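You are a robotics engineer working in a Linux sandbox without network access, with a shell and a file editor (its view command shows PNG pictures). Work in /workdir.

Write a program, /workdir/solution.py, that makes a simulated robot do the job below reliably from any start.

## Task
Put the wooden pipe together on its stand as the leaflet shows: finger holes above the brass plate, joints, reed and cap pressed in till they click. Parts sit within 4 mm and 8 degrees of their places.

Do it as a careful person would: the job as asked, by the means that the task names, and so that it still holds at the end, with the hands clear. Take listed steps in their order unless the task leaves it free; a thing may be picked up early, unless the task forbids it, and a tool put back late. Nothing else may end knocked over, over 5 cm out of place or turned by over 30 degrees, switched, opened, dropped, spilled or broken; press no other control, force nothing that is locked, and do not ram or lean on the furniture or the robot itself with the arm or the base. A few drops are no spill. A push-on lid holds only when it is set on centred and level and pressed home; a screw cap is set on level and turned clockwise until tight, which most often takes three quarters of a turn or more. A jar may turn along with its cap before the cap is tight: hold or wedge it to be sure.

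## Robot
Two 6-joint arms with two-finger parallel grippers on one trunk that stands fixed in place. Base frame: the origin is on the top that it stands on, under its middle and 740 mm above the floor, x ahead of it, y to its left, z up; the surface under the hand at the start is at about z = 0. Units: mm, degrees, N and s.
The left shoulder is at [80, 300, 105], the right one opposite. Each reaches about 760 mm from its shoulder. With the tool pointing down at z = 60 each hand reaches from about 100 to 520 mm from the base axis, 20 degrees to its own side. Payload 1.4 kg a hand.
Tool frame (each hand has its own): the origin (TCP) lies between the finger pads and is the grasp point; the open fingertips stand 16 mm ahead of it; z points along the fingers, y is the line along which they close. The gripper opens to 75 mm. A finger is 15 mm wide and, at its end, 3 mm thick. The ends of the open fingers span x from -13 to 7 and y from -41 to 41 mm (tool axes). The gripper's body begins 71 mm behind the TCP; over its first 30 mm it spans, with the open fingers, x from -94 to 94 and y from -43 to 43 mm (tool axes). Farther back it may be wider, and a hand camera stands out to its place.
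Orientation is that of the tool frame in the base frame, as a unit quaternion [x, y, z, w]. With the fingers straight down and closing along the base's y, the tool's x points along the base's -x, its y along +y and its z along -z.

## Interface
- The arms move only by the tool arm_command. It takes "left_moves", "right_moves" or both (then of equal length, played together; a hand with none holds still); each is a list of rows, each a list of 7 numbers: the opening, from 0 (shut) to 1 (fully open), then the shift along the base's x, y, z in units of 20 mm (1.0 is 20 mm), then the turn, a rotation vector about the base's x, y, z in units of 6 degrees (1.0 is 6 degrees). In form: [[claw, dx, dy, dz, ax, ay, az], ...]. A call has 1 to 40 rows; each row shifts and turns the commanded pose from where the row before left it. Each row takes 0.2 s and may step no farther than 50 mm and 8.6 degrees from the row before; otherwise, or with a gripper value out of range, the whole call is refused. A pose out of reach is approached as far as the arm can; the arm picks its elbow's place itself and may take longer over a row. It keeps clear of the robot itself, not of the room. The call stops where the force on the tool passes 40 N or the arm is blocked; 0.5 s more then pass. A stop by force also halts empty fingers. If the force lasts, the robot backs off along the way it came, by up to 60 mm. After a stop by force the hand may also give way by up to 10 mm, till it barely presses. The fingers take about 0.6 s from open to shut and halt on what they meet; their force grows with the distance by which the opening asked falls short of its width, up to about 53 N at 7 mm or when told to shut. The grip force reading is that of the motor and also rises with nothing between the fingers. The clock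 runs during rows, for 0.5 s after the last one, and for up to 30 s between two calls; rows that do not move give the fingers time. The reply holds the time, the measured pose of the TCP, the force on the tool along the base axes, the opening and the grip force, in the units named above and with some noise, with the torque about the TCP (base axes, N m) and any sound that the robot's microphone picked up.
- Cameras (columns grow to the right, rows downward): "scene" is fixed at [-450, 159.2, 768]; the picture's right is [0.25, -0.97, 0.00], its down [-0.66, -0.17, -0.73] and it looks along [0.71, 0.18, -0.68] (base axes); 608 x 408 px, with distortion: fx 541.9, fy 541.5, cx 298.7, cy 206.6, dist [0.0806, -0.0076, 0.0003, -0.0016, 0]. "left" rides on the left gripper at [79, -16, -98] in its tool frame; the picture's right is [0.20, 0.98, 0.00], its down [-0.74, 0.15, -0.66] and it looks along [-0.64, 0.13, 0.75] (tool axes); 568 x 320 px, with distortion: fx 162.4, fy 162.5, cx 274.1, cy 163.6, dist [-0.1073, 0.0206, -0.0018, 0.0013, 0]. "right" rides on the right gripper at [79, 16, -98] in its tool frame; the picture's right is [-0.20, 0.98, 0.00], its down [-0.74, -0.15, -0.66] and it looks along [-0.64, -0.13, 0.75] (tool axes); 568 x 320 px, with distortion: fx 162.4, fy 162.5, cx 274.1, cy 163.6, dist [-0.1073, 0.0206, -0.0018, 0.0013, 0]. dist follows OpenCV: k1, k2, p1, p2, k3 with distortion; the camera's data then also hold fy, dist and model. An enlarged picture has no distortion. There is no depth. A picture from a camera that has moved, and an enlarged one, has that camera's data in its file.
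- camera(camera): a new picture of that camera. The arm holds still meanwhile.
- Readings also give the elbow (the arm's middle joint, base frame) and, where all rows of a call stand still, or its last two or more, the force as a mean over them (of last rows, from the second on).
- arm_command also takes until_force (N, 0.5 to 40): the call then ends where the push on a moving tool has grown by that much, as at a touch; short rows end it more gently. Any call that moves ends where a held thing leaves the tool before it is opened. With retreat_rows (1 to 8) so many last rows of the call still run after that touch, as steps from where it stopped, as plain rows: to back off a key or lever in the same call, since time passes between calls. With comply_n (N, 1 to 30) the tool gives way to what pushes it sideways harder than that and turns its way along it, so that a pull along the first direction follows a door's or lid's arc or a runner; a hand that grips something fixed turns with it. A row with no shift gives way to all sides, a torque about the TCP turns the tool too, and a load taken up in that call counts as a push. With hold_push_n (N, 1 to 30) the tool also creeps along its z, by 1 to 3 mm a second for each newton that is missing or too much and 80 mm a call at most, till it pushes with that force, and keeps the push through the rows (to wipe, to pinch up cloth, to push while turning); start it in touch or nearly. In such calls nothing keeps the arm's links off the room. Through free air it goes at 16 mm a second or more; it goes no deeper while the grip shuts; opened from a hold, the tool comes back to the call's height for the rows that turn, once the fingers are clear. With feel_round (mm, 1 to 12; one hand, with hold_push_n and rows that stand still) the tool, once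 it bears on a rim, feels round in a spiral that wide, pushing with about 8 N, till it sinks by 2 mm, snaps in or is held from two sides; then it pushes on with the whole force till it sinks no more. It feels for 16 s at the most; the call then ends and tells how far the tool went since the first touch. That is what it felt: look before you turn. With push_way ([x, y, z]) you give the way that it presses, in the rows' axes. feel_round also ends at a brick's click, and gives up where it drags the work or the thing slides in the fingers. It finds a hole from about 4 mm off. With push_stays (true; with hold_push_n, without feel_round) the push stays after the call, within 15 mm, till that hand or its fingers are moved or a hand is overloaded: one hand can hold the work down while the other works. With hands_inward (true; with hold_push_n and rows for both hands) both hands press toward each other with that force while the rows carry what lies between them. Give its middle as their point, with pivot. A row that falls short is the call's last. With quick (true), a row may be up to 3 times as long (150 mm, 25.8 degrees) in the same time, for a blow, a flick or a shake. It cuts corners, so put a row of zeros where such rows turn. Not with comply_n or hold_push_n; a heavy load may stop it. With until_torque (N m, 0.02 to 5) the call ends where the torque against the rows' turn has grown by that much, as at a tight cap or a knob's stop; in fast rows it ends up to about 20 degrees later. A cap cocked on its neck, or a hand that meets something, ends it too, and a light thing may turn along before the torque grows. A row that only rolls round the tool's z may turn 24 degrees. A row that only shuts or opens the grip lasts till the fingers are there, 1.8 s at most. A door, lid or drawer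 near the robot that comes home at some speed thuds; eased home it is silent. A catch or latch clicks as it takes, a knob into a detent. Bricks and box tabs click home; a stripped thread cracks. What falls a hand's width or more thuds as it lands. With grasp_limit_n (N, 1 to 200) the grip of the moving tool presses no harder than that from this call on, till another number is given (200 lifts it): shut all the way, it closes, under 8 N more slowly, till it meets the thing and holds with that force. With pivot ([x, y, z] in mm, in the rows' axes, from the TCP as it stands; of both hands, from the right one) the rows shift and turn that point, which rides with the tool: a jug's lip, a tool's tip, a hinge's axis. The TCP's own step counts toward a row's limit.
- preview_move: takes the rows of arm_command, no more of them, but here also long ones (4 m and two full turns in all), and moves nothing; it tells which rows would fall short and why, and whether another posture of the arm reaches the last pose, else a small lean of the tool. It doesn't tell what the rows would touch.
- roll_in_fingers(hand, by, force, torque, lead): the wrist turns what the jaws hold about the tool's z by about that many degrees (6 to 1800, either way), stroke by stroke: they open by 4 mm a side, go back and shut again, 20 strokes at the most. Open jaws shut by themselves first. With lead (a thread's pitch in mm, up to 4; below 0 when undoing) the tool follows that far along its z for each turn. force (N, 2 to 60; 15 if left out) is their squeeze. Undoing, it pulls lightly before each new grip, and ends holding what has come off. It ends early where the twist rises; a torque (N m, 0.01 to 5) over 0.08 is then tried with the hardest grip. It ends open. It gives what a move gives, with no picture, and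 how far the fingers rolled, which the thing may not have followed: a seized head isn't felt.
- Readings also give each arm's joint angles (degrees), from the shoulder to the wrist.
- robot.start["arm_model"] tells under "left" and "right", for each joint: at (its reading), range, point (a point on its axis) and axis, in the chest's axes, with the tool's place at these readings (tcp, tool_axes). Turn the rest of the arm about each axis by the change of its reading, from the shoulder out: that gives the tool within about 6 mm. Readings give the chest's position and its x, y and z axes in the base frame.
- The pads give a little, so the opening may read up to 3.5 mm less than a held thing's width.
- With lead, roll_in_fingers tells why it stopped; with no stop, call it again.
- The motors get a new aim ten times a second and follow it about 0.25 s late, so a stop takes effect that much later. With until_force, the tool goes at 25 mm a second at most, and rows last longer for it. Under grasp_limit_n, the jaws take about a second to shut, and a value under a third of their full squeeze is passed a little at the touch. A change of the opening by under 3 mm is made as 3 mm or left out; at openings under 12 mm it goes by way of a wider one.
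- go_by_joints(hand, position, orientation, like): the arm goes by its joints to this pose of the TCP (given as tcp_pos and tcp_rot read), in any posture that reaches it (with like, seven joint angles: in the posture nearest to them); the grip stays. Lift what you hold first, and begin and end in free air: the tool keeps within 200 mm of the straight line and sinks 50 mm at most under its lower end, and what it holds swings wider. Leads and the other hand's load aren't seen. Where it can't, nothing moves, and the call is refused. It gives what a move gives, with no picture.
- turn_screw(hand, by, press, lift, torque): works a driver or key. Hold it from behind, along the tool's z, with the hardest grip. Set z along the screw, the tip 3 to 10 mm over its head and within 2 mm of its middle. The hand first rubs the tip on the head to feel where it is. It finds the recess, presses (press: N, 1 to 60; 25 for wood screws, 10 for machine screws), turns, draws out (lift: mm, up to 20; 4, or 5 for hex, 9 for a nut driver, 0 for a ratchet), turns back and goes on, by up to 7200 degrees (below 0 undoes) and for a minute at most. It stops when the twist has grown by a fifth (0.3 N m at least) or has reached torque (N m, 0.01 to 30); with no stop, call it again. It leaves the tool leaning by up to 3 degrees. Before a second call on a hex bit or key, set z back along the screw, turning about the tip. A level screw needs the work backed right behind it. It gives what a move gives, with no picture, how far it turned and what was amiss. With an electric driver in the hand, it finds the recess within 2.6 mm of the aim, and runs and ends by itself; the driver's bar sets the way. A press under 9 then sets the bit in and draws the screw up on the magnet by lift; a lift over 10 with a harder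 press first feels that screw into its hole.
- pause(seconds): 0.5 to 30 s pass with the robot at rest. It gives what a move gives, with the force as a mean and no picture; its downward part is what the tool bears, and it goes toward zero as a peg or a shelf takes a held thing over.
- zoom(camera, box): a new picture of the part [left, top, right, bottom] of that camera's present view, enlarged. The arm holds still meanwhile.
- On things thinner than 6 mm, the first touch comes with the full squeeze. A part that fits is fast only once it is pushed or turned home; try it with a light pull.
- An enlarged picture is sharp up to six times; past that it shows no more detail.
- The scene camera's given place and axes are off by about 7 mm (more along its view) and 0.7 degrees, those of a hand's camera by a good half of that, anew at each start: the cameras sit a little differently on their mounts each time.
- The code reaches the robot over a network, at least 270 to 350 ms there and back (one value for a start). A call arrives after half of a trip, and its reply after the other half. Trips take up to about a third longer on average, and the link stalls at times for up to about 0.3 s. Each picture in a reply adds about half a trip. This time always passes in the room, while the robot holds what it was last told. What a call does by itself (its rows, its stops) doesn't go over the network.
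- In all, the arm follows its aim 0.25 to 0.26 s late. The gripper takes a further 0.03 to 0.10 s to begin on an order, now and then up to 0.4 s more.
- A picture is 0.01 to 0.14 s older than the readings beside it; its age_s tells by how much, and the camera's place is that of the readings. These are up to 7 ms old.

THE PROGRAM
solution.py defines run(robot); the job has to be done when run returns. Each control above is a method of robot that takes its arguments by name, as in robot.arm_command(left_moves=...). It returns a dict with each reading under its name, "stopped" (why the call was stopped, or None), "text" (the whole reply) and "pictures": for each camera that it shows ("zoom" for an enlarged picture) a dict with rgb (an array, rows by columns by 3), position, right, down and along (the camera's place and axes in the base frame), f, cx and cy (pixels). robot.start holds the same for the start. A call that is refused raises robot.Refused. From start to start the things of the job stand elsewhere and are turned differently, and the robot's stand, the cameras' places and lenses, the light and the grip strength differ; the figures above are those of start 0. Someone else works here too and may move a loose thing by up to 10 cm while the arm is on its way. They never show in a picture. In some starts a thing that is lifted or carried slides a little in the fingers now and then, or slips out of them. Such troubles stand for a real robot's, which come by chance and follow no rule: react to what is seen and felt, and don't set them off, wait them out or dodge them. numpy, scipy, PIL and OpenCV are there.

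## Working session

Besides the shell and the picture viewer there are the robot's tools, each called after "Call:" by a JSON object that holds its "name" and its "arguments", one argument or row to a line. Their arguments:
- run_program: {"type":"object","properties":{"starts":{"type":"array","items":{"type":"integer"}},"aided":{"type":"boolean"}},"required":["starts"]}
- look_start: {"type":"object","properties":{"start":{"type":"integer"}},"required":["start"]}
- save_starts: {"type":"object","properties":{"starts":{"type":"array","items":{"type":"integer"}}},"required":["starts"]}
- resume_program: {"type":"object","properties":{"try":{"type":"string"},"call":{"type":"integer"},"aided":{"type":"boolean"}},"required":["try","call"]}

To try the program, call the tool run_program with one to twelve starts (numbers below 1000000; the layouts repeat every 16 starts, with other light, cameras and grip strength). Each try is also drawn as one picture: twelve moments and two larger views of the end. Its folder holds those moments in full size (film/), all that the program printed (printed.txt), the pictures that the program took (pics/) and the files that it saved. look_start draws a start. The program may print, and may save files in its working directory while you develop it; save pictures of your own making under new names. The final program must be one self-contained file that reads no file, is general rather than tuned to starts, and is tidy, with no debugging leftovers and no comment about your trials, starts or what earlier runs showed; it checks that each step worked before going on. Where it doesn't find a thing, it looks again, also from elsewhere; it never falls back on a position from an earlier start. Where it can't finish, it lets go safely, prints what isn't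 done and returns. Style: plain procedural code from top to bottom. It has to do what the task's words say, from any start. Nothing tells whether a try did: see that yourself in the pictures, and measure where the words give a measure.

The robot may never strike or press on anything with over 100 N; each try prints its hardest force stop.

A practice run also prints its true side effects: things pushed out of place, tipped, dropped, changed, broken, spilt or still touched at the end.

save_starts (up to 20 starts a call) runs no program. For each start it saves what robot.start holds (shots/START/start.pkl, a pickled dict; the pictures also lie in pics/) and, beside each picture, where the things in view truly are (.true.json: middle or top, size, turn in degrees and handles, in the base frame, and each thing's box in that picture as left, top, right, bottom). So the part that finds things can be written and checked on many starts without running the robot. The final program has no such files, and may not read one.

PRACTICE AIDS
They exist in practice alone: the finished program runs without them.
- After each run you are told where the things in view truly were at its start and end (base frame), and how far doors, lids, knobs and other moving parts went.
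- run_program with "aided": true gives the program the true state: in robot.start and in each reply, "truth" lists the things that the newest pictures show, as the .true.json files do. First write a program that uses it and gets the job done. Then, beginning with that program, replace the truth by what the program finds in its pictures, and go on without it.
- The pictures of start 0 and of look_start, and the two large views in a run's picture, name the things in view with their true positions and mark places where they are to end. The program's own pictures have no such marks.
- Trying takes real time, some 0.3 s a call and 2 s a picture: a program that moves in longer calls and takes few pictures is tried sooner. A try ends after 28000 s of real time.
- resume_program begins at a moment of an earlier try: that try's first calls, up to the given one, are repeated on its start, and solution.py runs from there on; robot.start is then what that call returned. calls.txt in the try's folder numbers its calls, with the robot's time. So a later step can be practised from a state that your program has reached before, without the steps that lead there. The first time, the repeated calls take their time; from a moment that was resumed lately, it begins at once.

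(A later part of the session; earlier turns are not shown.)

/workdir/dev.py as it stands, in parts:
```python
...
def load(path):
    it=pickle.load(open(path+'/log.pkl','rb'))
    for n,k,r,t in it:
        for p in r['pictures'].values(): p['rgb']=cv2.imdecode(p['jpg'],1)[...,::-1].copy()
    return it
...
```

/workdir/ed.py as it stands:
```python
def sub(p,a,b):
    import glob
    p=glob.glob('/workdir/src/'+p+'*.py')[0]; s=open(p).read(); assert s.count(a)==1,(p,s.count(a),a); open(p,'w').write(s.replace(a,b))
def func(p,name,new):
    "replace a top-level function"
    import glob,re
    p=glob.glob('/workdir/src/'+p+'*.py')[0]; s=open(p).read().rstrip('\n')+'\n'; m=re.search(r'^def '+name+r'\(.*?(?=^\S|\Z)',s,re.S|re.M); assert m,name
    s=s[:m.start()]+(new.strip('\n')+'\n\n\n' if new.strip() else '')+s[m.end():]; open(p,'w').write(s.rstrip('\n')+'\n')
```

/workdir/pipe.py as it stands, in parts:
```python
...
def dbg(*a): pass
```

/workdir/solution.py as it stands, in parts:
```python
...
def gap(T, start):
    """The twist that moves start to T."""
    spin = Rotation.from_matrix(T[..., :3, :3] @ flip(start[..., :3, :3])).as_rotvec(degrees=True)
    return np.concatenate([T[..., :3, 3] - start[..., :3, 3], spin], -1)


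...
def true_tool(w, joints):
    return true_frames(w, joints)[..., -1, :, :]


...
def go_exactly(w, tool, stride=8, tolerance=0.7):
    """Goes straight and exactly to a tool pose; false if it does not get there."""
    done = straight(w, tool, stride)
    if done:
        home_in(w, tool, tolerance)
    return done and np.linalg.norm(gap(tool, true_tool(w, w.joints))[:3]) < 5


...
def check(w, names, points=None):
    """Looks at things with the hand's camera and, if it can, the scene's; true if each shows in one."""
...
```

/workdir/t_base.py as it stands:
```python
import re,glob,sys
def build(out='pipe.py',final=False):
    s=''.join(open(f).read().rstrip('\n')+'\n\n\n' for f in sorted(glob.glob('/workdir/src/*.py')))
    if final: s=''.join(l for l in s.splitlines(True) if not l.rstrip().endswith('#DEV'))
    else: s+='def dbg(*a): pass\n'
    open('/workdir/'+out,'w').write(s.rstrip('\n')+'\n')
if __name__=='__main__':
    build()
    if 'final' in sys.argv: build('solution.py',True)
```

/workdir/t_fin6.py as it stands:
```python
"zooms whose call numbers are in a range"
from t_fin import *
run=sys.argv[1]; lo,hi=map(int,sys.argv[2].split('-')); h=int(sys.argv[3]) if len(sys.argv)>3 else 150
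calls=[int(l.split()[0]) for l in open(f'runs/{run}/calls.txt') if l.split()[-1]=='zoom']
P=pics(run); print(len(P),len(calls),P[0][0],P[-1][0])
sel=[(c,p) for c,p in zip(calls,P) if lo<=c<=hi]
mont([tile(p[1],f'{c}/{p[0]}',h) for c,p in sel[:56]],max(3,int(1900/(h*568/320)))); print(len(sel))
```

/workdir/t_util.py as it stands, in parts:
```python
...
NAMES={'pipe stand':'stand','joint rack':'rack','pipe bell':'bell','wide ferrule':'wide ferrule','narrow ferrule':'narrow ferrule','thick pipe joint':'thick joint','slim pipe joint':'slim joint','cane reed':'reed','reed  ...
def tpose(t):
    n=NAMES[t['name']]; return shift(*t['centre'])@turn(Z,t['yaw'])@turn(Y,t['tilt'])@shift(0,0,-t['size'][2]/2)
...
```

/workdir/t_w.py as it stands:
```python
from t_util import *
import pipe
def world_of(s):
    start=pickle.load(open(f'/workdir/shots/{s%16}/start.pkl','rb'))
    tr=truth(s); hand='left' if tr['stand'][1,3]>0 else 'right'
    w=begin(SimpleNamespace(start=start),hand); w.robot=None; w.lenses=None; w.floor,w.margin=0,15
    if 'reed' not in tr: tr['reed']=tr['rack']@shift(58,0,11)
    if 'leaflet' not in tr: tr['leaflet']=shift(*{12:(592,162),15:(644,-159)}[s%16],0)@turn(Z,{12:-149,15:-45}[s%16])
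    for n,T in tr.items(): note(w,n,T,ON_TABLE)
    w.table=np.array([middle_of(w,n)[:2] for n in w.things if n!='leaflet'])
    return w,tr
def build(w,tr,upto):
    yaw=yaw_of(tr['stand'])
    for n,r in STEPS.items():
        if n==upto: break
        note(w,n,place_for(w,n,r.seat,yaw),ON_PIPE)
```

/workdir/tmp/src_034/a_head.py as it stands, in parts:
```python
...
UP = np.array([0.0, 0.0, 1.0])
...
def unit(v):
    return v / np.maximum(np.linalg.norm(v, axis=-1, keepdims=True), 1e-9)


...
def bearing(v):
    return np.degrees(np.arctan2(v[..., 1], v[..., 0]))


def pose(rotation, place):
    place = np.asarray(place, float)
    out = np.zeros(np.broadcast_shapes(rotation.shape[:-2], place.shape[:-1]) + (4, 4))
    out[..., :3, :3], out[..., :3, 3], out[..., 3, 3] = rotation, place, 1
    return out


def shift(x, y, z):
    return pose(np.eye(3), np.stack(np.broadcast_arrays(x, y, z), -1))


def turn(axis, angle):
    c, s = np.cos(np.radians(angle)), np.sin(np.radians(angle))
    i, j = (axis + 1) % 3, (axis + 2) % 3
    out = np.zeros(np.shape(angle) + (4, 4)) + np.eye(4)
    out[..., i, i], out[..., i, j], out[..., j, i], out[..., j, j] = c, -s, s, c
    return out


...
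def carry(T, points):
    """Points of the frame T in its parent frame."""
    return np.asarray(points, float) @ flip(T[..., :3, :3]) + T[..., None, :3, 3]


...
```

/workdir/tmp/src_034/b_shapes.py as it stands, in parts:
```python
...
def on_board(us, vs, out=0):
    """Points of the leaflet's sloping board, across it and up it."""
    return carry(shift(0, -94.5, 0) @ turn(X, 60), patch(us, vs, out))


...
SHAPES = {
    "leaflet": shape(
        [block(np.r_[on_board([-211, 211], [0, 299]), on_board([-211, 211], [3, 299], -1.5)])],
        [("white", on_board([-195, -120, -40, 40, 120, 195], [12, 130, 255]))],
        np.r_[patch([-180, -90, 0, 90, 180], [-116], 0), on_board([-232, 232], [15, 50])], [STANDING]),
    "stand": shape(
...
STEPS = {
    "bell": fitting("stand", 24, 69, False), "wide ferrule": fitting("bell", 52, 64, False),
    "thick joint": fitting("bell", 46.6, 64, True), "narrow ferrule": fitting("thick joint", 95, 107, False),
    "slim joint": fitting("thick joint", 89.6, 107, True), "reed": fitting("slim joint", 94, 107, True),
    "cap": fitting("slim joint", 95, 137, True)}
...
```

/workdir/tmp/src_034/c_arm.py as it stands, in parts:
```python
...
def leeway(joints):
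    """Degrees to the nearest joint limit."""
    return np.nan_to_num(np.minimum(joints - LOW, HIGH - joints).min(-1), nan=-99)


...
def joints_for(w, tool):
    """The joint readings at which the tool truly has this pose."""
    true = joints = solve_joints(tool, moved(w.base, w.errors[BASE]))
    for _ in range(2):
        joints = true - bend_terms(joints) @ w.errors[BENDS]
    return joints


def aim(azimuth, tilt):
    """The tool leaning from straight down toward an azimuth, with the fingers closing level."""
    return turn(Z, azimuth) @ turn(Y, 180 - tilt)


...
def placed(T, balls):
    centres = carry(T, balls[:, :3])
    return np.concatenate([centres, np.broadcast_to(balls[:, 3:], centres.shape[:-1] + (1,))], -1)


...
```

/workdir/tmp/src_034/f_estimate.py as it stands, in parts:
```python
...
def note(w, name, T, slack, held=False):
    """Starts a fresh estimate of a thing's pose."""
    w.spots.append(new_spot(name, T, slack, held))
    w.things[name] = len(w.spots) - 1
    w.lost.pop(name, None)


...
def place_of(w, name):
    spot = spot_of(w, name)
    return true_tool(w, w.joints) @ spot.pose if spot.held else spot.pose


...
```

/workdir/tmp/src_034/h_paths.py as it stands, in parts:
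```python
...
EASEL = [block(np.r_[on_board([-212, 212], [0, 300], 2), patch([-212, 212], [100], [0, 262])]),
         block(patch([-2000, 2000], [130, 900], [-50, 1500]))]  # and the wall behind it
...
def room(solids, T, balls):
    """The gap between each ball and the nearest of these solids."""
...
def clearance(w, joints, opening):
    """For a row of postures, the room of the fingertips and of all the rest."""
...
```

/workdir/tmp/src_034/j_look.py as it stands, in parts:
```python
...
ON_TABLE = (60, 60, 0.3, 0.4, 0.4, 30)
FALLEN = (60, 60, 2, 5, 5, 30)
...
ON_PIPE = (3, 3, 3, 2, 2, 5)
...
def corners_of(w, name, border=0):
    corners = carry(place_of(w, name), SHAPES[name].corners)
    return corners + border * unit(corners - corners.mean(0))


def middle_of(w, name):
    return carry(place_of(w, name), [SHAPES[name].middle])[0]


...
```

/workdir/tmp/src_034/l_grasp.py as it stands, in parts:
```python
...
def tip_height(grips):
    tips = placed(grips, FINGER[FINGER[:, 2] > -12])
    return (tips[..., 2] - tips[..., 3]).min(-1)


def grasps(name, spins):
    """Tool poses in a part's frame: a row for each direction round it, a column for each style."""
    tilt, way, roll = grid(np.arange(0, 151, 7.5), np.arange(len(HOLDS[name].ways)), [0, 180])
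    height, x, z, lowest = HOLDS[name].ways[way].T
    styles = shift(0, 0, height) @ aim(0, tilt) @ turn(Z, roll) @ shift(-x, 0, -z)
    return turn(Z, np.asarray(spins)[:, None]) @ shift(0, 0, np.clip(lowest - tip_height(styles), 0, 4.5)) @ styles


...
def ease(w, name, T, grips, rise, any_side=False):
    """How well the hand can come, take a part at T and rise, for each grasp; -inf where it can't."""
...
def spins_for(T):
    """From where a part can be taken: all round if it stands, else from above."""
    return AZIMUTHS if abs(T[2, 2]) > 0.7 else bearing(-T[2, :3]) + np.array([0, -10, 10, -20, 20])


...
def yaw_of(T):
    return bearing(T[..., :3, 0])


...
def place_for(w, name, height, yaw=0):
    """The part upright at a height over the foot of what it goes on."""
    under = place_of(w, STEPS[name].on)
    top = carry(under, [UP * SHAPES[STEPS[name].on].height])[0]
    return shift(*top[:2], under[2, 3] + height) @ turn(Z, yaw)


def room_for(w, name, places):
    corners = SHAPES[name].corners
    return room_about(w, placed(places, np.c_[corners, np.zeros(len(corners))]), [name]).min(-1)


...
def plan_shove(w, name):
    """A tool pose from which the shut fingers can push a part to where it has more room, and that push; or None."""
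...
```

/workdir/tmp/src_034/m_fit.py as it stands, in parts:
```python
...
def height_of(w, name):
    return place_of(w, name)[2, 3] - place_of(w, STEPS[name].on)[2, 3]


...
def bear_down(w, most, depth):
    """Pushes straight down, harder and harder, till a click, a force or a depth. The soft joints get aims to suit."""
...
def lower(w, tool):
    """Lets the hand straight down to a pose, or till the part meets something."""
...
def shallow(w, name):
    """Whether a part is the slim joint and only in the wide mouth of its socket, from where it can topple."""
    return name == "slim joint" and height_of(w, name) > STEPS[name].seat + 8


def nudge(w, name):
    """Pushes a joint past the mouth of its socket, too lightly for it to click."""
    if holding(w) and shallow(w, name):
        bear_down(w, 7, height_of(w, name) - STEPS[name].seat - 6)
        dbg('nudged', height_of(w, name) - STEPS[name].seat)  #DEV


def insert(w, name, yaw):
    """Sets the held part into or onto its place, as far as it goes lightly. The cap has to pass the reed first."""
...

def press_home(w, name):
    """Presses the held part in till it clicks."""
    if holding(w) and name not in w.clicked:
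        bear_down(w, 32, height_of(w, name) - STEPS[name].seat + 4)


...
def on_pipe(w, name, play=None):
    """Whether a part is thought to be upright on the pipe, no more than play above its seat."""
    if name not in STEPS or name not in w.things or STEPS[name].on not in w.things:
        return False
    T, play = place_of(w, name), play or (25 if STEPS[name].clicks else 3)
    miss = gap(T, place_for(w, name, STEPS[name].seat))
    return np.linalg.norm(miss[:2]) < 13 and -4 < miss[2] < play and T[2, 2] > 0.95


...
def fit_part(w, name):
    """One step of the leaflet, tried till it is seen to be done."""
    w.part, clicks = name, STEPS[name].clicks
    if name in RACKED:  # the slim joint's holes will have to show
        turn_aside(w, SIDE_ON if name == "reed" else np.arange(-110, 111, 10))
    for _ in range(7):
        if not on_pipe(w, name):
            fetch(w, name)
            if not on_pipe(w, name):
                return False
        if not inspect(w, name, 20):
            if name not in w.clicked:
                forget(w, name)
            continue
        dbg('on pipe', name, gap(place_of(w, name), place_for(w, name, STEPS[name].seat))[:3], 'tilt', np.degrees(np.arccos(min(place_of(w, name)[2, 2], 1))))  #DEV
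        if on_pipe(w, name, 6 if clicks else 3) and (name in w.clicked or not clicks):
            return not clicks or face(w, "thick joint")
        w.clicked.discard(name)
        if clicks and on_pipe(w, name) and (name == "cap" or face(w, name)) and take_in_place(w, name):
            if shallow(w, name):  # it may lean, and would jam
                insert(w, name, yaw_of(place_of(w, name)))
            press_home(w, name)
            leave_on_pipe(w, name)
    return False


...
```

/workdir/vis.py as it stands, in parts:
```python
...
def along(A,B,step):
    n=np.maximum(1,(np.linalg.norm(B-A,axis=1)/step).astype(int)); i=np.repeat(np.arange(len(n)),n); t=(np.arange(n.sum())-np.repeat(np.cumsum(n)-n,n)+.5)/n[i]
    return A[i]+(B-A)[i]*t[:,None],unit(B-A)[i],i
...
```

```bash
cd /workdir && cat ed.py; grep -n "def plan_shove" -B2 -A32 src/l_grasp.py; cat > t_mc.py <<'E'
"parts that roll till they meet something; keeps those without a plan"
from t_w import *
import copy,time
from multiprocessing import Pool
pipe.dbg=lambda *a: None
def work(s):
    res=[]; rng=np.random.default_rng(s+500)
    w,tr=world_of(s); yaw=yaw_of(tr['stand']); make=np.linalg.norm((tr['stand']-w.base)[:2,3])<235
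    if make:
        d=unit((tr['stand']-w.base)[:3,3]*[1,1,0]); tr['stand']=shift(*42*d)@tr['stand']; note(w,'stand',tr['stand'],ON_TABLE)
    for n,r in STEPS.items():
        rest=SHAPES[n].rests[{'bell':1,'slim joint':1,'reed':1}.get(n,0)]
        done=0; tries=0
        while done<(5 if n in('slim joint','cap','thick joint') else 2) and tries<300:
            tries+=1
            a,b=tr[n][:2,3],tr['stand'][:2,3]; p=a+(b-a)*rng.uniform(0.2,1.1)+rng.normal(0,60,2); y=rng.uniform(0,360); T=shift(*p,0)@turn(Z,y)@rest
            if np.linalg.norm(p-w.base[:2,3])<110 or room_for(w,n,T)<0: continue
            way=turn(Z,y+rng.choice([-90,90]))[:3,0]*np.arange(0,120,1.)[:,None]; g=room_for(w,n,pose(np.eye(3),way)@T)
            if g.min()>0.5: continue
            T=shift(*way[max(0,np.argmax(g<0.5)-1)])@T
            if np.linalg.norm(middle_of(w,'stand')[:2]-carry(T,[SHAPES[n].middle])[0,:2])>260: continue
            note(w,n,T,FALLEN); sp=spins_for(T); ok=np.isfinite(ease(w,n,T,grasps(n,sp),40).max()); done+=1
            res.append((n,s,None if ok else copy.deepcopy(w)))
        note(w,n,place_for(w,n,r.seat,yaw),ON_PIPE)
    return res
if __name__=='__main__':
    with Pool(2) as pool: R=sum(pool.map(work,range(16)),[])
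    pickle.dump([r for r in R if r[-1]],open('tmp/none2.pkl','wb'))
    for n in STEPS: print(n,sum(r[0]==n for r in R),'no grip',sum(r[0]==n and bool(r[-1]) for r in R))
E
cat > t_mc2.py <<'E'
from t_w import *
import time
from multiprocessing import Pool
pipe.dbg=lambda *a: None
C=pickle.load(open('tmp/none2.pkl','rb'))
def near(w,n):
    T=place_of(w,n); c=SHAPES[n].corners; b=placed(T,np.c_[c,np.zeros(len(c))]); out={}
    for o in w.things:
        if o!=n: out[o]=room(EASEL if o=='leaflet' else SHAPES[o].solids,place_of(w,o),b).min()
    return [(k[:5],round(v)) for k,v in sorted(out.items(),key=lambda x:x[1])[:2]]
def work(k):
    n,s,w=C[k]; t=time.process_time(); info=near(w,n); r=round(np.linalg.norm((middle_of(w,n)-w.base[:3,3])[:2]))
    for i in range(4):
        sh=plan_shove(w,n)
        if not sh: return n,k,s,'none%d'%i,info,r,time.process_time()-t
        T2=shift(*sh[1]-15*unit(sh[1]))@place_of(w,n); note(w,n,T2,FALLEN)
        if np.isfinite(ease(w,n,T2,grasps(n,spins_for(T2)),40).max()): return n,k,s,'ok%d'%i,info,r,time.process_time()-t
    return n,k,s,'loop',info,r,time.process_time()-t
if __name__=='__main__':
    with Pool(2) as p: R=p.map(work,range(len(C)))
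    from collections import Counter
    print(Counter(r[3] for r in R),max(r[-1] for r in R))
    for r in R:
        if r[3][:2]!='ok': print(r[:-1])
E
time OMP_NUM_THREADS=1 python3 t_mc.py; time OMP_NUM_THREADS=1 python3 t_mc2.py
```

```text
def sub(p,a,b):
    import glob
    p=glob.glob('/workdir/src/'+p+'*.py')[0]; s=open(p).read(); assert s.count(a)==1,(p,s.count(a),a); open(p,'w').write(s.replace(a,b))
def func(p,name,new):
    "replace a top-level function"
    import glob,re
    p=glob.glob('/workdir/src/'+p+'*.py')[0]; s=open(p).read().rstrip('\n')+'\n'; m=re.search(r'^def '+name+r'\(.*?(?=^\S|\Z)',s,re.S|re.M); assert m,name
    s=s[:m.start()]+(new.strip('\n')+'\n\n\n' if new.strip() else '')+s[m.end():]; open(p,'w').write(s.rstrip('\n')+'\n')
193-
194-
195:def plan_shove(w, name):
196-    """A tool pose from which the shut fingers can push a part to where it has more room, and that push; or None."""
197-    T, corners, middle = place_of(w, name), corners_of(w, name), middle_of(w, name)
198-    floor, border = max(0, corners[:, 2].min()), ConvexHull(w.table).equations
199-    pushes = ring(1, 0, 24)[:, None] * np.arange(0, 141, 10)[:, None]
200-    places = pose(np.eye(3), pushes) @ T
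201-    passing = np.minimum.accumulate(room_for(w, name, shift(0, 0, 2) @ places), 1)
202-    outside = ((middle + pushes)[..., :2] @ border[:, :2].T + border[:, 2]).max(-1)
203-    gain = (np.minimum(room_for(w, name, shift(0, 0, -floor) @ places), 50) - 0.6 * np.maximum(outside, 20)
204-            - 0.1 * np.linalg.norm(pushes, axis=-1))
205-    gain = np.where(passing > min(passing[0, 0], 1) - 1.5, gain - gain[0, 0], -np.inf)
206-    count, draw = 300, w.random.uniform
207-    for i in np.argsort(-gain.max(1))[:(gain.max(1) > 5).sum()]:
208-        push = pushes[i, gain[i].argmax()]
209-        tools = aim(bearing(middle - w.base[:3, 3]) + draw(-180, 180, count), draw(0, 55, count))
210-        tools = tools @ turn(Z, draw(-180, 180, count)) @ shift(1, 0, -13.5)
211-        behind = ((middle - corners) @ unit(push)).max() + draw(6, 25, (count, 1))
212-        tools[:, :2, 3] += (middle - behind * unit(push))[:, :2]
213-        tools[:, 2, 3] += floor + 2.5 - tip_height(tools)
214-        way = np.r_[[40 * UP, 20 * UP], np.linspace(0 * push, push + 20 * unit(push), 6)]
215-        joints = joints_for(w, pose(np.eye(3), way[:, None]) @ tools)
216-        tools, joints = (a[..., leeway(joints).min(0) > 3, :] for a in (tools.reshape(-1, 16), joints))
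217-        if len(tools):
218-            others = SimpleNamespace(**{**vars(w), "things": {key: k for key, k in w.things.items() if key != name}})
219-            tips, rest = np.min([clearance(w if k < 3 else others, row, 0) for k, row in enumerate(joints)], 0)
220-            merit = np.where((tips > 0.5) & (rest > 1), np.minimum(rest, 12) - 20 * tools[:, 10], -np.inf)
221-            if np.isfinite(merit.max()):
222-                return tools[merit.argmax()].reshape(4, 4), push + 15 * unit(push)
223-    return Nonemultiprocessing.pool.RemoteTraceback: 
"""
Traceback (most recent call last):
  File "/workdir/t_mc.py", line 16, in work
    a,b=tr[n][:2,3],tr['stand'][:2,3]; p=a+(b-a)*rng.uniform(0.2,1.1)+rng.normal(0,60,2); y=rng.uniform(0,360); T=shift(*p,0)@turn(Z,y)@rest
        ~~^^^
KeyError: 'cap'
"""

The above exception was the direct cause of the following exception:

Traceback (most recent call last):
  File "/workdir/t_mc.py", line 27, in <module>
    with Pool(2) as pool: R=sum(pool.map(work,range(16)),[])
                                ~~~~~~~~^^^^^^^^^^^^^^^^
KeyError: 'cap'

real	0m23.:00s
user	0m44.884s
sys	0m1.050s
Traceback (most recent call last):
  File "/workdir/t_mc2.py", line 5, in <module>
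    C=pickle.load(open('tmp/none2.pkl','rb'))
                  ~~~~^^^^^^^^^^^^^^^^^^^^^^
FileNotFoundError: [Errno 2] No such file or directory: 'tmp/none2.pkl'

real	0m0.501s
user	0m0.436s
sys	0m0.044s
```

```bash
cd /workdir && python3 - <<'E'
s=open('t_w.py').read()
s=s.replace("    if 'reed' not in tr:","""    import glob
    for o in glob.glob('/workdir/shots/*'):
        k=o.split('/')[-1]
        if k.isdigit() and int(k)%16==s%16:
            for f in glob.glob(o+'/pics/000_*.true.json'):
                for x in json.load(open(f))['things']: tr.setdefault(NAMES[x['name']],tpose(x))
    for n in STEPS:
        if n not in tr and n!='reed': tr[n]=shift(*(w.base[:2,3]+[150,-60*np.sign(w.base[1,3])]),0)@SHAPES[n].rests[0]; print('made up',s,n)
    if 'reed' not in tr:""")
open('t_w.py','w').write(s)
E
time OMP_NUM_THREADS=1 python3 t_mc.py; time OMP_NUM_THREADS=1 python3 t_mc2.py
```

```text
bell 32 no grip 13
wide ferrule 32 no grip 0
thick joint 80 no grip 14
narrow ferrule 32 no grip 0
slim joint 80 no grip 18
reed 32 no grip 15
cap 80 no grip 32
Counter({'ok0': 58, 'none0': 26, 'none1': 6, 'none2': 1, 'ok1': 1}) 2.5464390380000026
('thick joint', 0, 0, 'none1', [('stand', 1), ('bell', 38)], 397)
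('cap', 2, 0, 'none0', [('leafl', 1), ('stand', 116)], 403)
('slim joint', 5, 1, 'none0', [('stand', 1), ('bell', 29)], 365)
('cap', 10, 1, 'none1', [('stand', 1), ('bell', 39)], 530)
('thick joint', 17, 3, 'none0', [('rack', 1), ('stand', 7)], 342)
('thick joint', 19, 3, 'none2', [('stand', 1), ('bell', 31)], 167)
('slim joint', 20, 3, 'none0', [('stand', 1), ('rack', 15)], 275)
('reed', 21, 3, 'none0', [('rack', 1), ('stand', 56)], 371)
('bell', 24, 4, 'none0', [('stand', 1), ('rack', 50)], 174)
('slim joint', 25, 4, 'none0', [('stand', 1), ('bell', 28)], 208)
('cap', 27, 4, 'none0', [('stand', 1), ('bell', 33)], 313)
('cap', 28, 4, 'none0', [('stand', 1), ('bell', 37)], 317)
('bell', 33, 6, 'none0', [('leafl', 1), ('stand', 10)], 444)
('slim joint', 37, 7, 'none1', [('leafl', 1), ('stand', 40)], 450)
('cap', 40, 7, 'none1', [('leafl', 1), ('stand', 46)], 429)
('slim joint', 42, 8, 'none0', [('rack', 1), ('reed', 53)], 332)
('thick joint', 47, 9, 'none0', [('rack', 1), ('slim ', 20)], 394)
('slim joint', 50, 9, 'none0', [('rack', 1), ('leafl', 29)], 387)
('reed', 52, 9, 'none0', [('rack', 1), ('leafl', 24)], 407)
('slim joint', 55, 10, 'none1', [('stand', 1), ('leafl', 25)], 431)
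('reed', 56, 10, 'none0', [('stand', 1), ('bell', 28)], 407)
('reed', 57, 10, 'none0', [('stand', 1), ('bell', 26)], 408)
('cap', 58, 10, 'none0', [('leafl', 1), ('stand', 44)], 497)
('cap', 60, 10, 'none0', [('stand', 1), ('bell', 29)], 436)
('reed', 64, 11, 'none0', [('rack', 1), ('cap', 104)], 431)
('cap', 65, 11, 'none0', [('stand', 1), ('bell', 31)], 330)
('cap', 66, 11, 'none0', [('leafl', 1), ('stand', 39)], 379)
('cap', 77, 13, 'none0', [('stand', 1), ('bell', 35)], 276)
('slim joint', 81, 14, 'none0', [('stand', 1), ('bell', 29)], 334)
('slim joint', 82, 14, 'none0', [('cap', 1), ('stand', 22)], 156)
('thick joint', 86, 15, 'none0', [('cap', 1), ('stand', 65)], 276)
('slim joint', 87, 15, 'none1', [('rack', 1), ('stand', 8)], 391)
('slim joint', 88, 15, 'none0', [('stand', 1), ('bell', 28)], 377)
real	0m27.873s
user	0m50.571s
sys	0m1.451s

real	0m57.034s
user	1m46.744s
sys	0m0.467s
```

```bash
cd /workdir && python3 - <<'E'
from ed import *
func('l_','plan_shove','''
def plan_shove(w, name):
    """A tool pose from which the shut fingers can push a part to where it has more room, and that push; or None."""
    T, corners, middle = place_of(w, name), corners_of(w, name), middle_of(w, name)
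    feet = np.r_[corners_of(w, "stand"), carry(place_of(w, "leaflet"), on_board([-212, 212], [0]))]
    floor, border = max(0, corners[:, 2].min()), ConvexHull(np.r_[w.table, feet[:, :2]]).equations
    ways = bearing(T[:3, Z]) + np.r_[np.arange(0, 360, 15), -5, 5, 175, 185]
    pushes = turn(Z, ways)[:, None, :3, X] * np.arange(0, 141, 10)[:, None]
    places = pose(np.eye(3), pushes) @ T
    passing = np.minimum.accumulate(room_for(w, name, shift(0, 0, 2) @ places), 1)
    outside = ((middle + pushes)[..., :2] @ border[:, :2].T + border[:, 2]).max(-1)
    gain = (np.minimum(room_for(w, name, shift(0, 0, -floor) @ places), 50) - 0.6 * np.maximum(outside, 20)
            - 0.1 * np.linalg.norm(pushes, axis=-1))
    gain = np.where(passing > min(passing[0, 0], 1) - 2.5, gain - gain[0, 0], -np.inf)
    dbg('gain', gain.max(), (gain.max(1) > 3).sum())  #DEV
    count, draw = 500, w.random.uniform
    for i in np.argsort(-gain.max(1))[:(gain.max(1) > 3).sum()]:
        push = pushes[i, gain[i].argmax()]
        tools = aim(bearing(middle - w.base[:3, 3]) + draw(-180, 180, count), draw(0, 55, count))
        tools = tools @ turn(Z, draw(-180, 180, count)) @ shift(1, 0, -13.5)
        behind, aside = ((middle - corners) @ unit(push)).max() + draw(6, 25, (count, 1)), draw(-6, 6, count)
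        tools[:, :2, 3] += (middle - behind * unit(push) + np.outer(aside, np.cross(UP, unit(push))))[:, :2]
        tools[:, 2, 3] += floor + 2.5 - tip_height(tools)
        way = np.r_[[40 * UP, 20 * UP], np.linspace(0 * push, push + 20 * unit(push), 6)]
        joints = joints_for(w, pose(np.eye(3), way[:, None]) @ tools)
        reached = leeway(joints).min(0) > 3
        if reached.any():
            others = SimpleNamespace(**{**vars(w), "things": {key: k for key, k in w.things.items() if key != name}})
            tools, aside, joints = tools[reached], aside[reached], joints[:, reached]
            tips, rest = np.min([clearance(w if k < 3 else others, row, 0) for k, row in enumerate(joints)], 0)
            merit = np.minimum(rest, 12) + np.minimum(tips, 4) - 20 * tools[:, 2, 2] - np.abs(aside)
            merit[(tips < 0.5) | (rest < 1)] = -np.inf
            dbg('try', ways[i] - ways[0], reached.sum(), np.minimum(tips, rest).max(), tips.max(), rest.max())  #DEV
            if np.isfinite(merit.max()):
                return tools[merit.argmax()], push + 15 * unit(push)
    return None
''')
s=open('t_mc2.py').read()
s=s.replace("        sh=plan_shove(w,n)\n","        L=[]; pipe.dbg=lambda *a: L.append(np.round(np.array(a[1:],float)).astype(int).tolist()); sh=plan_shove(w,n)\n").replace("return n,k,s,'none%d'%i,info,r,","return n,k,s,'none%d'%i,info,r,L[:5],")
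open('t_mc2.py','w').write(s)
E
python3 t_base.py; time OMP_NUM_THREADS=1 python3 t_mc2.py;  OMP_NUM_THREADS=1 python3 t_c330.py | head -7
```

```text
Counter({'ok0': 72, 'none0': 11, 'none1': 6, 'none2': 2, 'ok1': 1}) 5.170628544000003
('slim joint', 5, 1, 'none1', [('stand', 1), ('bell', 29)], 365, [[37, 8], [270, 205, -12, -12, 5], [255, 216, -12, -12, 5], [285, 197, -12, -12, 6], [240, 218, -12, -12, 6]])
('cap', 10, 1, 'none1', [('stand', 1), ('bell', 39)], 530, [[8, 4], [255, 97, -6, -6, 4], [270, 86, -6, -5, 4], [240, 104, 0, 0, 7], [285, 74, -9, -8, 4]])
('bell', 16, 3, 'none2', [('stand', 1), ('rack', 129)], 178, [[0, 0]])
('thick joint', 17, 3, 'none0', [('rack', 1), ('stand', 7)], 342, [[41, 5], [300, 223, -13, -13, 6], [285, 232, -14, -13, 6], [270, 224, -14, -14, 5], [255, 207, -14, -14, 4]])
('thick joint', 19, 3, 'none2', [('stand', 1), ('bell', 31)], 167, [[0, 0]])
('slim joint', 20, 3, 'none0', [('stand', 1), ('rack', 15)], 275, [[43, 12], [300, 263, -13, -12, 5], [315, 264, -13, -12, 5], [330, 254, -12, -12, 8], [285, 258, -13, -12, 5]])
('slim joint', 25, 4, 'none0', [('stand', 1), ('bell', 28)], 208, [[43, 8], [90, 266, -12, -12, 5], [135, 262, -12, -12, 5], [105, 266, -12, -12, 4], [150, 242, -8, -8, 11]])
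('cap', 27, 4, 'none0', [('stand', 1), ('bell', 33)], 313, [[42, 8], [105, 237, -12, -12, 6], [90, 250, -12, -12, 5], [75, 250, -13, -12, 5], [60, 236, -13, -12, 3]])
('thick joint', 47, 9, 'none0', [('rack', 1), ('slim ', 20)], 394, [[43, 11], [300, 186, -14, -14, 6], [315, 195, -14, -13, 5], [330, 183, -9, -9, 6], [285, 175, -13, -13, 4]])
('slim joint', 50, 9, 'none1', [('rack', 1), ('leafl', 29)], 387, [[33, 9], [330, 183, -2, 0, 8], [315, 174, -5, -3, 7], [255, 213, -13, -13, 6], [270, 190, -13, -13, 6]])
('slim joint', 55, 10, 'none1', [('stand', 1), ('leafl', 25)], 431, [[14, 7], [270, 198, -12, -12, 7], [255, 191, -13, -12, 7], [285, 214, -12, -12, 6], [300, 203, -12, -12, 4]])
('cap', 58, 10, 'none0', [('leafl', 1), ('stand', 44)], 497, [[41, 13], [315, 106, -12, -10, -6], [330, 111, -13, -4, -13], [300, 85, -12, -11, -6], [345, 64, -7, -1, -2]])
('cap', 60, 10, 'none0', [('stand', 1), ('bell', 29)], 436, [[37, 9], [255, 167, -12, -11, 2], [240, 183, -10, -8, 2], [270, 183, -13, -12, 4], [225, 176, -8, -5, 0]])
('cap', 65, 11, 'none0', [('stand', 1), ('bell', 31)], 330, [[41, 8], [45, 223, -6, -6, 2], [75, 214, -13, -12, 2], [30, 229, -4, -2, 3], [90, 178, -12, -12, -1]])
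('cap', 66, 11, 'none0', [('leafl', 1), ('stand', 39)], 379, [[36, 14], [180, 184, 0, 2, 1], [195, 195, -2, 2, -2], [185, 190, 1, 2, 1], [165, 197, -4, -3, -2]])
('cap', 77, 13, 'none0', [('stand', 1), ('bell', 35)], 276, [[43, 8], [270, 256, -12, -12, 8], [300, 271, -12, -12, 5], [255, 254, -13, -12, 7], [285, 255, -12, -12, 7]])
('slim joint', 82, 14, 'none0', [('cap', 1), ('stand', 22)], 156, [[42, 9], [270, 295, -11, -11, 7], [255, 270, -10, -10, 7], [240, 266, -10, -8, 7], [225, 252, -9, -9, 8]])
('slim joint', 87, 15, 'none1', [('rack', 1), ('stand', 8)], 391, [[0, 0]])
('slim joint', 88, 15, 'none1', [('stand', 1), ('bell', 28)], 377, [[31, 9], [45, 207, -9, -9, 9], [60, 224, -12, -12, 8], [90, 204, -13, -12, 7], [120, 227, -12, -12, 4]])
carry None
shove (array([[  -0.5,    0.8,   -0.0,  440.6],
       [   0.8,    0.5,    0.0, -181.8],
       [   0.0,    0.0,   -1.0,   18.6],
       [   0.0,    0.0,    0.0,    1.0]]), array([  86.7, -128.5,    0.0])) 0.21257829666137695
329 630
[[-4.7 -4.7 -4.8 -4.9 -5.1 -6.3]
real	1m24.168s
user	2m43.081s
sys	0m0.790s
```

```bash
cd /workdir && python3 - <<'E'
from ed import *
sub('l_','''        behind, aside = ((middle - corners) @ unit(push)).max() + draw(6, 25, (count, 1)), draw(-6, 6, count)
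        tools[:, :2, 3] += (middle - behind * unit(push) + np.outer(aside, np.cross(UP, unit(push))))[:, :2]
''','''        axes = turn(Z, ways[i])[:2, :2]
        length, width = ((middle - corners)[:, :2] @ axes).max(0)
        behind, aside = draw(6, length + 25, count), draw(-0.6, 0.6, count)
        tools[:, :2, 3] += middle[:2] + np.c_[-behind, aside * width] @ axes.T
''')
sub('l_','''            tools, aside, joints = tools[reached], aside[reached], joints[:, reached]
''','''            tools, joints, astray = tools[reached], joints[:, reached], (behind / 3 + 12 * np.abs(aside))[reached]
''')
sub('l_',"- 20 * tools[:, 2, 2] - np.abs(aside)","- 20 * tools[:, 2, 2] - astray")
sub('l_',"count, draw = 500,","count, draw = 800,")
E
python3 t_base.py; time OMP_NUM_THREADS=1 python3 t_mc2.py;  OMP_NUM_THREADS=1 python3 t_c330.py | head -5
```

```text
Counter({'ok0': 79, 'none0': 5, 'none1': 4, 'none2': 2, 'ok1': 2}) 6.559649270999998
('cap', 8, 1, 'none1', [('stand', 1), ('bell', 26)], 496, [[9, 1], [165, 70, -8, 2, -6]])
('cap', 10, 1, 'none1', [('stand', 1), ('bell', 39)], 530, [[8, 4], [255, 109, 0, 0, 11], [270, 108, -3, -3, 6], [240, 158, 0, 0, 9], [285, 117, -2, 0, 6]])
('bell', 16, 3, 'none2', [('stand', 1), ('rack', 129)], 178, [[0, 0]])
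('thick joint', 17, 3, 'none0', [('rack', 1), ('stand', 7)], 342, [[41, 5], [300, 388, -5, -5, 7], [285, 340, -6, -5, 7], [270, 322, -8, -8, 6], [255, 341, -10, -7, 6]])
('thick joint', 19, 3, 'none2', [('stand', 1), ('bell', 31)], 167, [[0, 0]])
('thick joint', 47, 9, 'none0', [('rack', 1), ('slim ', 20)], 394, [[43, 11], [300, 330, -10, -10, 6], [315, 297, -8, -8, 7], [330, 274, -1, 1, 8], [285, 313, -10, -8, 6]])
('reed', 52, 9, 'none1', [('rack', 1), ('leafl', 24)], 407, [[18, 6], [345, 265, -3, 1, 9], [-5, 265, -1, 0, 9], [330, 280, -2, 0, 8], [0, 275, -1, 0, 9]])
('cap', 58, 10, 'none0', [('leafl', 1), ('stand', 44)], 497, [[41, 13], [315, 184, -12, -3, 3], [330, 144, -5, 0, 5], [300, 148, -10, -6, -5], [345, 98, -5, 2, -2]])
('cap', 60, 10, 'none0', [('stand', 1), ('bell', 29)], 436, [[37, 9], [255, 280, -6, -2, 3], [240, 257, 0, 0, 2], [270, 268, -9, -9, 6], [225, 305, -6, 2, 3]])
('cap', 65, 11, 'none0', [('stand', 1), ('bell', 31)], 330, [[41, 8], [45, 391, -1, 1, 4], [75, 324, -7, -5, 4], [30, 337, -1, -1, 6], [90, 295, -11, -9, 6]])
('slim joint', 87, 15, 'none1', [('rack', 1), ('stand', 8)], 391, [[0, 0]])
carry None
shove (array([[  -0.7,    0.7,    0.1,  440.4],
       [   0.6,    0.7,   -0.2, -181.1],
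       [  -0.2,   -0.1,   -1.0,   19.3],
       [   0.0,    0.0,    0.0,    1.0]]), array([  86.7, -128.5,    0.0])) 0.2858457565307617
real	1m40.694s
user	3m9.814s
sys	0m0.934s
```

```bash
cd /workdir && sed -n 1262,1322p solution.py; sed -n 1360,1404p solution.py; grep -n "ON_PIPE\b.*=" solution.py | head -3; grep -n "^IN_HAND\|^ON_TABLE\|^FALLEN" -A1 solution.py
```

```text
        need[nearby[k]] *= 0.7
        if go_look(w, target, 280, from_side(target, w.random.uniform(0, 360), 75)):
            pic = picture(w)
            observe(w, pic)
            discover(w, pic, missing, askew=view > 2)
            at = carry(inverse(camera_of(w, pic.joints)), cells)
            shown = within(pic, pixels(pic, at), 15) * sample(free_pixels(w, pic), pixels(pic, at))
            need *= 1 - 0.85 * shown * (np.linalg.norm(at, axis=1) < 430)
    return set(names) <= set(w.things)


def calibrate(w):
    """Looks at the stand from postures that tell most about the arm; false if it too often fails to show."""
    pics = []
    for _ in range(12):
        if len(pics) < 8 and go_look(w, middle_of(w, "stand"), 260, news(w, "stand")):
            pic = picture(w)
            if "stand" in observe(w, pic):
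                pics.append(pic)
            discover(w, pic, SHAPES)
    choose_twin(w, "stand", pics)
    return len(pics) > 5


# ---------------------------------------------------------------- looking closely

def quality(fit):
    return fit.score + fit.grain if fit and fit.count > 20 else 0


def loose_fit(w, pic, name, T):
    spot = spot_of(w, name)
    slack = np.minimum(spot.slack, [5, 5, 5, 10, 10, 10])
    return fit_outline(w, pic, name, *expect(w, pic, new_spot(name, T, slack, spot.held)))


def recheck(w, pic, name):
    """Finds a thing again that may have shifted a little; false if it does not show there."""
    spot = spot_of(w, name)
    expected, spread = expect(w, pic, spot)
    near, far = fit_outline(w, pic, name, expected, spread), loose_fit(w, pic, name, spot.pose)
    fit = far if quality(far) > quality(near) + 0.1 else near
    if quality(fit) < 0.8:
        return False
    miss = fit.offset - gap(expected, fit.about)
    surprise = miss @ np.linalg.solve(spread + np.linalg.inv(fit.information), miss)
    if surprise > 20:
        note(w, name, spot.pose, spot.slack, spot.held)
    record(w, name, fit)
    adjust(w)
    return True


def check(w, names, points=None):
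    """Looks at things with the hand's camera and, if it can, the scene's; true if each shows in one."""
    seen = set()
    for name in names[:1] if points is not None else names:
        region = corners_of(w, name, 8) if points is None else points
        for camera in (w.hand, "scene"):
            eye = camera_of(w, w.joints, camera != "scene")
            lens = w.lenses[camera]
        return False
    camera, angles = camera_of(w, pic.joints, pic.by_hand), np.arange(0, 360, 1.0)
    spots = turn(Z, angles[:, None]) @ shift(0, -np.array(HOLES[name])[:, 0], np.array(HOLES[name])[:, 1])
    disc = ring(2.2, 0, 8)[:, [0, 2, 1]]
    points = carry(spots, np.r_[disc, disc / 2, disc / 2 + 7 * UP, disc / 2 - 7 * UP])
    uv = pixels(pic, carry(fit.seen, points.reshape(-1, 3))).reshape(points.shape[:-1] + (2,))
    light = 2 * np.log(sample(pic.tones, uv)[..., 0] + 1)
    contrast = np.minimum(light[..., 16:24].mean(-1), light[..., 24:].mean(-1)) - light[..., :16].mean(-1)
    centres = spots[..., :3, 3]
    facing = (unit(inverse(fit.seen)[:3, 3] - centres) * -spots[..., :3, 1]).sum(-1)
    shown = in_sight(w, name, carry(camera @ fit.seen, centres.reshape(-1, 3)), camera[:3, 3],
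                     pic.joints, pic.opening).reshape(facing.shape)
    shown &= (facing > 0.2) & within(pic, uv).all(-1)
    dark = (contrast * shown).sum(1) / np.maximum(shown.sum(1), 2)
    k = dark.argmax()
    if dark[k] < 0.6 or facing[k].mean() < 0.35:
        if dark[k] < 0.3 and (shown[0] * facing[0]).mean() > 0.55:
            w.faced.discard(name)
        return False
    around = np.arange(-20, 21)
    angle = k + np.average(around, weights=np.maximum(dark[(k + around) % 360] - 0.6 * dark[k], 0))
    spin_estimate(w, name, angle)
    w.faced.add(name)
    return True


def inspect(w, name, elevation=55):
    """Looks at a thing from two sides; false if it is not where it was."""
    pics, there, azimuth = [], False, bearing(w.base[:3, 3] - middle_of(w, name))
    distance = 130 + SHAPES[name].size + w.floor
    for side in (-50, 50, 0):
        target = middle_of(w, name)
        if len(pics) < 2 and go_look(w, target, distance, from_side(target, azimuth + side, elevation)):
            pic = picture(w, corners_of(w, name, 12))
            if shown_edges(w, pic, name, expect(w, pic, spot_of(w, name))[0])[2] < 0.2:
                continue
            there = recheck(w, pic, name)
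            if there:
                pics.append(pic)
                if name in HOLES and name not in w.faced:
                    find_holes(w, pic, name)
    choose_twin(w, name, pics)
    if name == "reed" and len(pics) == 2:
        w.faced.add(name)
    return there
1099:ON_PIPE = (3, 3, 3, 2, 2, 5)
1096:ON_TABLE = (60, 60, 0.3, 0.4, 0.4, 30)
1097:FALLEN = (60, 60, 2, 5, 5, 30)
1098:IN_HAND = (3, 0.4, 3, 1, 5, 1)
1099-ON_PIPE = (3, 3, 3, 2, 2, 5)
```

```bash
cd /workdir && python3 - <<'E'
from ed import *
sub('m_','height_of(w, name) > STEPS[name].seat + 8','height_of(w, name) > STEPS[name].seat + 11')
sub('m_','bear_down(w, 7, height_of(w, name) - STEPS[name].seat - 6)','bear_down(w, 7, height_of(w, name) - STEPS[name].seat - 8)')
sub('m_','''def press_home(w, name):''','''def reinsert(w, name):
    """A shallow joint may lean, and would jam. It is put in anew, unless it sticks and lifts the pipe along."""
    on, tool = STEPS[name].on, true_tool(w, w.joints)
    under = place_of(w, on)
    go_exactly(w, shift(0, 0, 7) @ tool, 4)
    if check(w, [on]) and gap(place_of(w, on), under)[Z] > 3.5:
        lower(w, tool)
        note(w, on, under, ON_PIPE)
    else:
        insert(w, name, yaw_of(place_of(w, name)))


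def press_home(w, name):''')
sub('m_','''            if shallow(w, name):  # it may lean, and would jam
                insert(w, name, yaw_of(place_of(w, name)))
''','''            if shallow(w, name):
                reinsert(w, name)
''')
sub('m_','upright on the pipe, no more than play above its seat.','upright on the pipe, within play of its seat.')
sub('m_','and -4 < miss[2] < play and','and -max(4, play) < miss[2] < play and')
E
grep -n "def fit_part" -A32 src/m_fit.py; grep -n "def go_exactly" -A32 solution.py; python3 t_fin6.py 034_start327 900-1082 130
```

```text
407:def fit_part(w, name):
408-    """One step of the leaflet, tried till it is seen to be done."""
409-    w.part, clicks = name, STEPS[name].clicks
410-    if name in RACKED:  # the slim joint's holes will have to show
411-        turn_aside(w, SIDE_ON if name == "reed" else np.arange(-110, 111, 10))
412-    for _ in range(7):
413-        if not on_pipe(w, name):
414-            fetch(w, name)
415-            if not on_pipe(w, name):
416-                return False
417-        if not inspect(w, name, 20):
418-            if name not in w.clicked:
419-                forget(w, name)
420-            continue
421-        dbg('on pipe', name, gap(place_of(w, name), place_for(w, name, STEPS[name].seat))[:3], 'tilt', np.degrees(np.arccos(min(place_of(w, name)[2, 2], 1))))  #DEV
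422-        if on_pipe(w, name, 6 if clicks else 3) and (name in w.clicked or not clicks):
423-            return not clicks or face(w, "thick joint")
424-        w.clicked.discard(name)
425-        if clicks and on_pipe(w, name) and (name == "cap" or face(w, name)) and take_in_place(w, name):
426-            if shallow(w, name):
427-                reinsert(w, name)
428-            press_home(w, name)
429-            leave_on_pipe(w, name)
430-    return False
431-
432-
433-def lean_of(w):
434-    return (middle_of(w, "cap") - middle_of(w, "stand")) * [1, 1, 0]
435-
436-
437-def straighten(w):
438-    """The joints have some play: moves the top of the pipe till it stands over the peg and still faces right."""
439-    inspect(w, "stand")
1080:def go_exactly(w, tool, stride=8, tolerance=0.7):
1081-    """Goes straight and exactly to a tool pose; false if it does not get there."""
1082-    done = straight(w, tool, stride)
1083-    if done:
1084-        home_in(w, tool, tolerance)
1085-    return done and np.linalg.norm(gap(tool, true_tool(w, w.joints))[:3]) < 5
1086-
1087-
1088-def torques(w, joints):
1089-    """N m at each joint for a newton that the tool pushes down."""
1090-    chain = frames(joints, w.base)
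1091-    return -np.degrees(joint_twists(chain, chain[..., -1, :3, 3])[..., Z, :]) / 1000
1092-
1093-
1094-# ---------------------------------------------------------------- looking
1095-
1096-ON_TABLE = (60, 60, 0.3, 0.4, 0.4, 30)
1097-FALLEN = (60, 60, 2, 5, 5, 30)
1098-IN_HAND = (3, 0.4, 3, 1, 5, 1)
1099-ON_PIPE = (3, 3, 3, 2, 2, 5)
1100-WIDE_VIEW = np.array([[-1.1, -1.05, 1], [1.1, -1.05, 1], [-1.1, 0.1, 1], [1.1, 0.1, 1]])
1101-
1102-
1103-def picture(w, points=None, camera=None):
1104-    """An enlarged picture round some points, by default from the hand and of the table before it."""
1105-    camera = camera or w.hand
1106-    lens = w.lenses[camera]
1107-    size = np.array(lens["rgb"].shape[1::-1], float)
1108-    if points is None and camera == "scene":
1109-        box = [0, 0, *size]
1110-    else:
1111-        rays = WIDE_VIEW if points is None else carry(inverse(camera_of(w, w.joints, camera != "scene")), points)
1112-        rays = np.clip(rays[:, :2] / np.maximum(rays[:, 2:], 1), -1.5, 1.5)
273 273 1 1142
30
```

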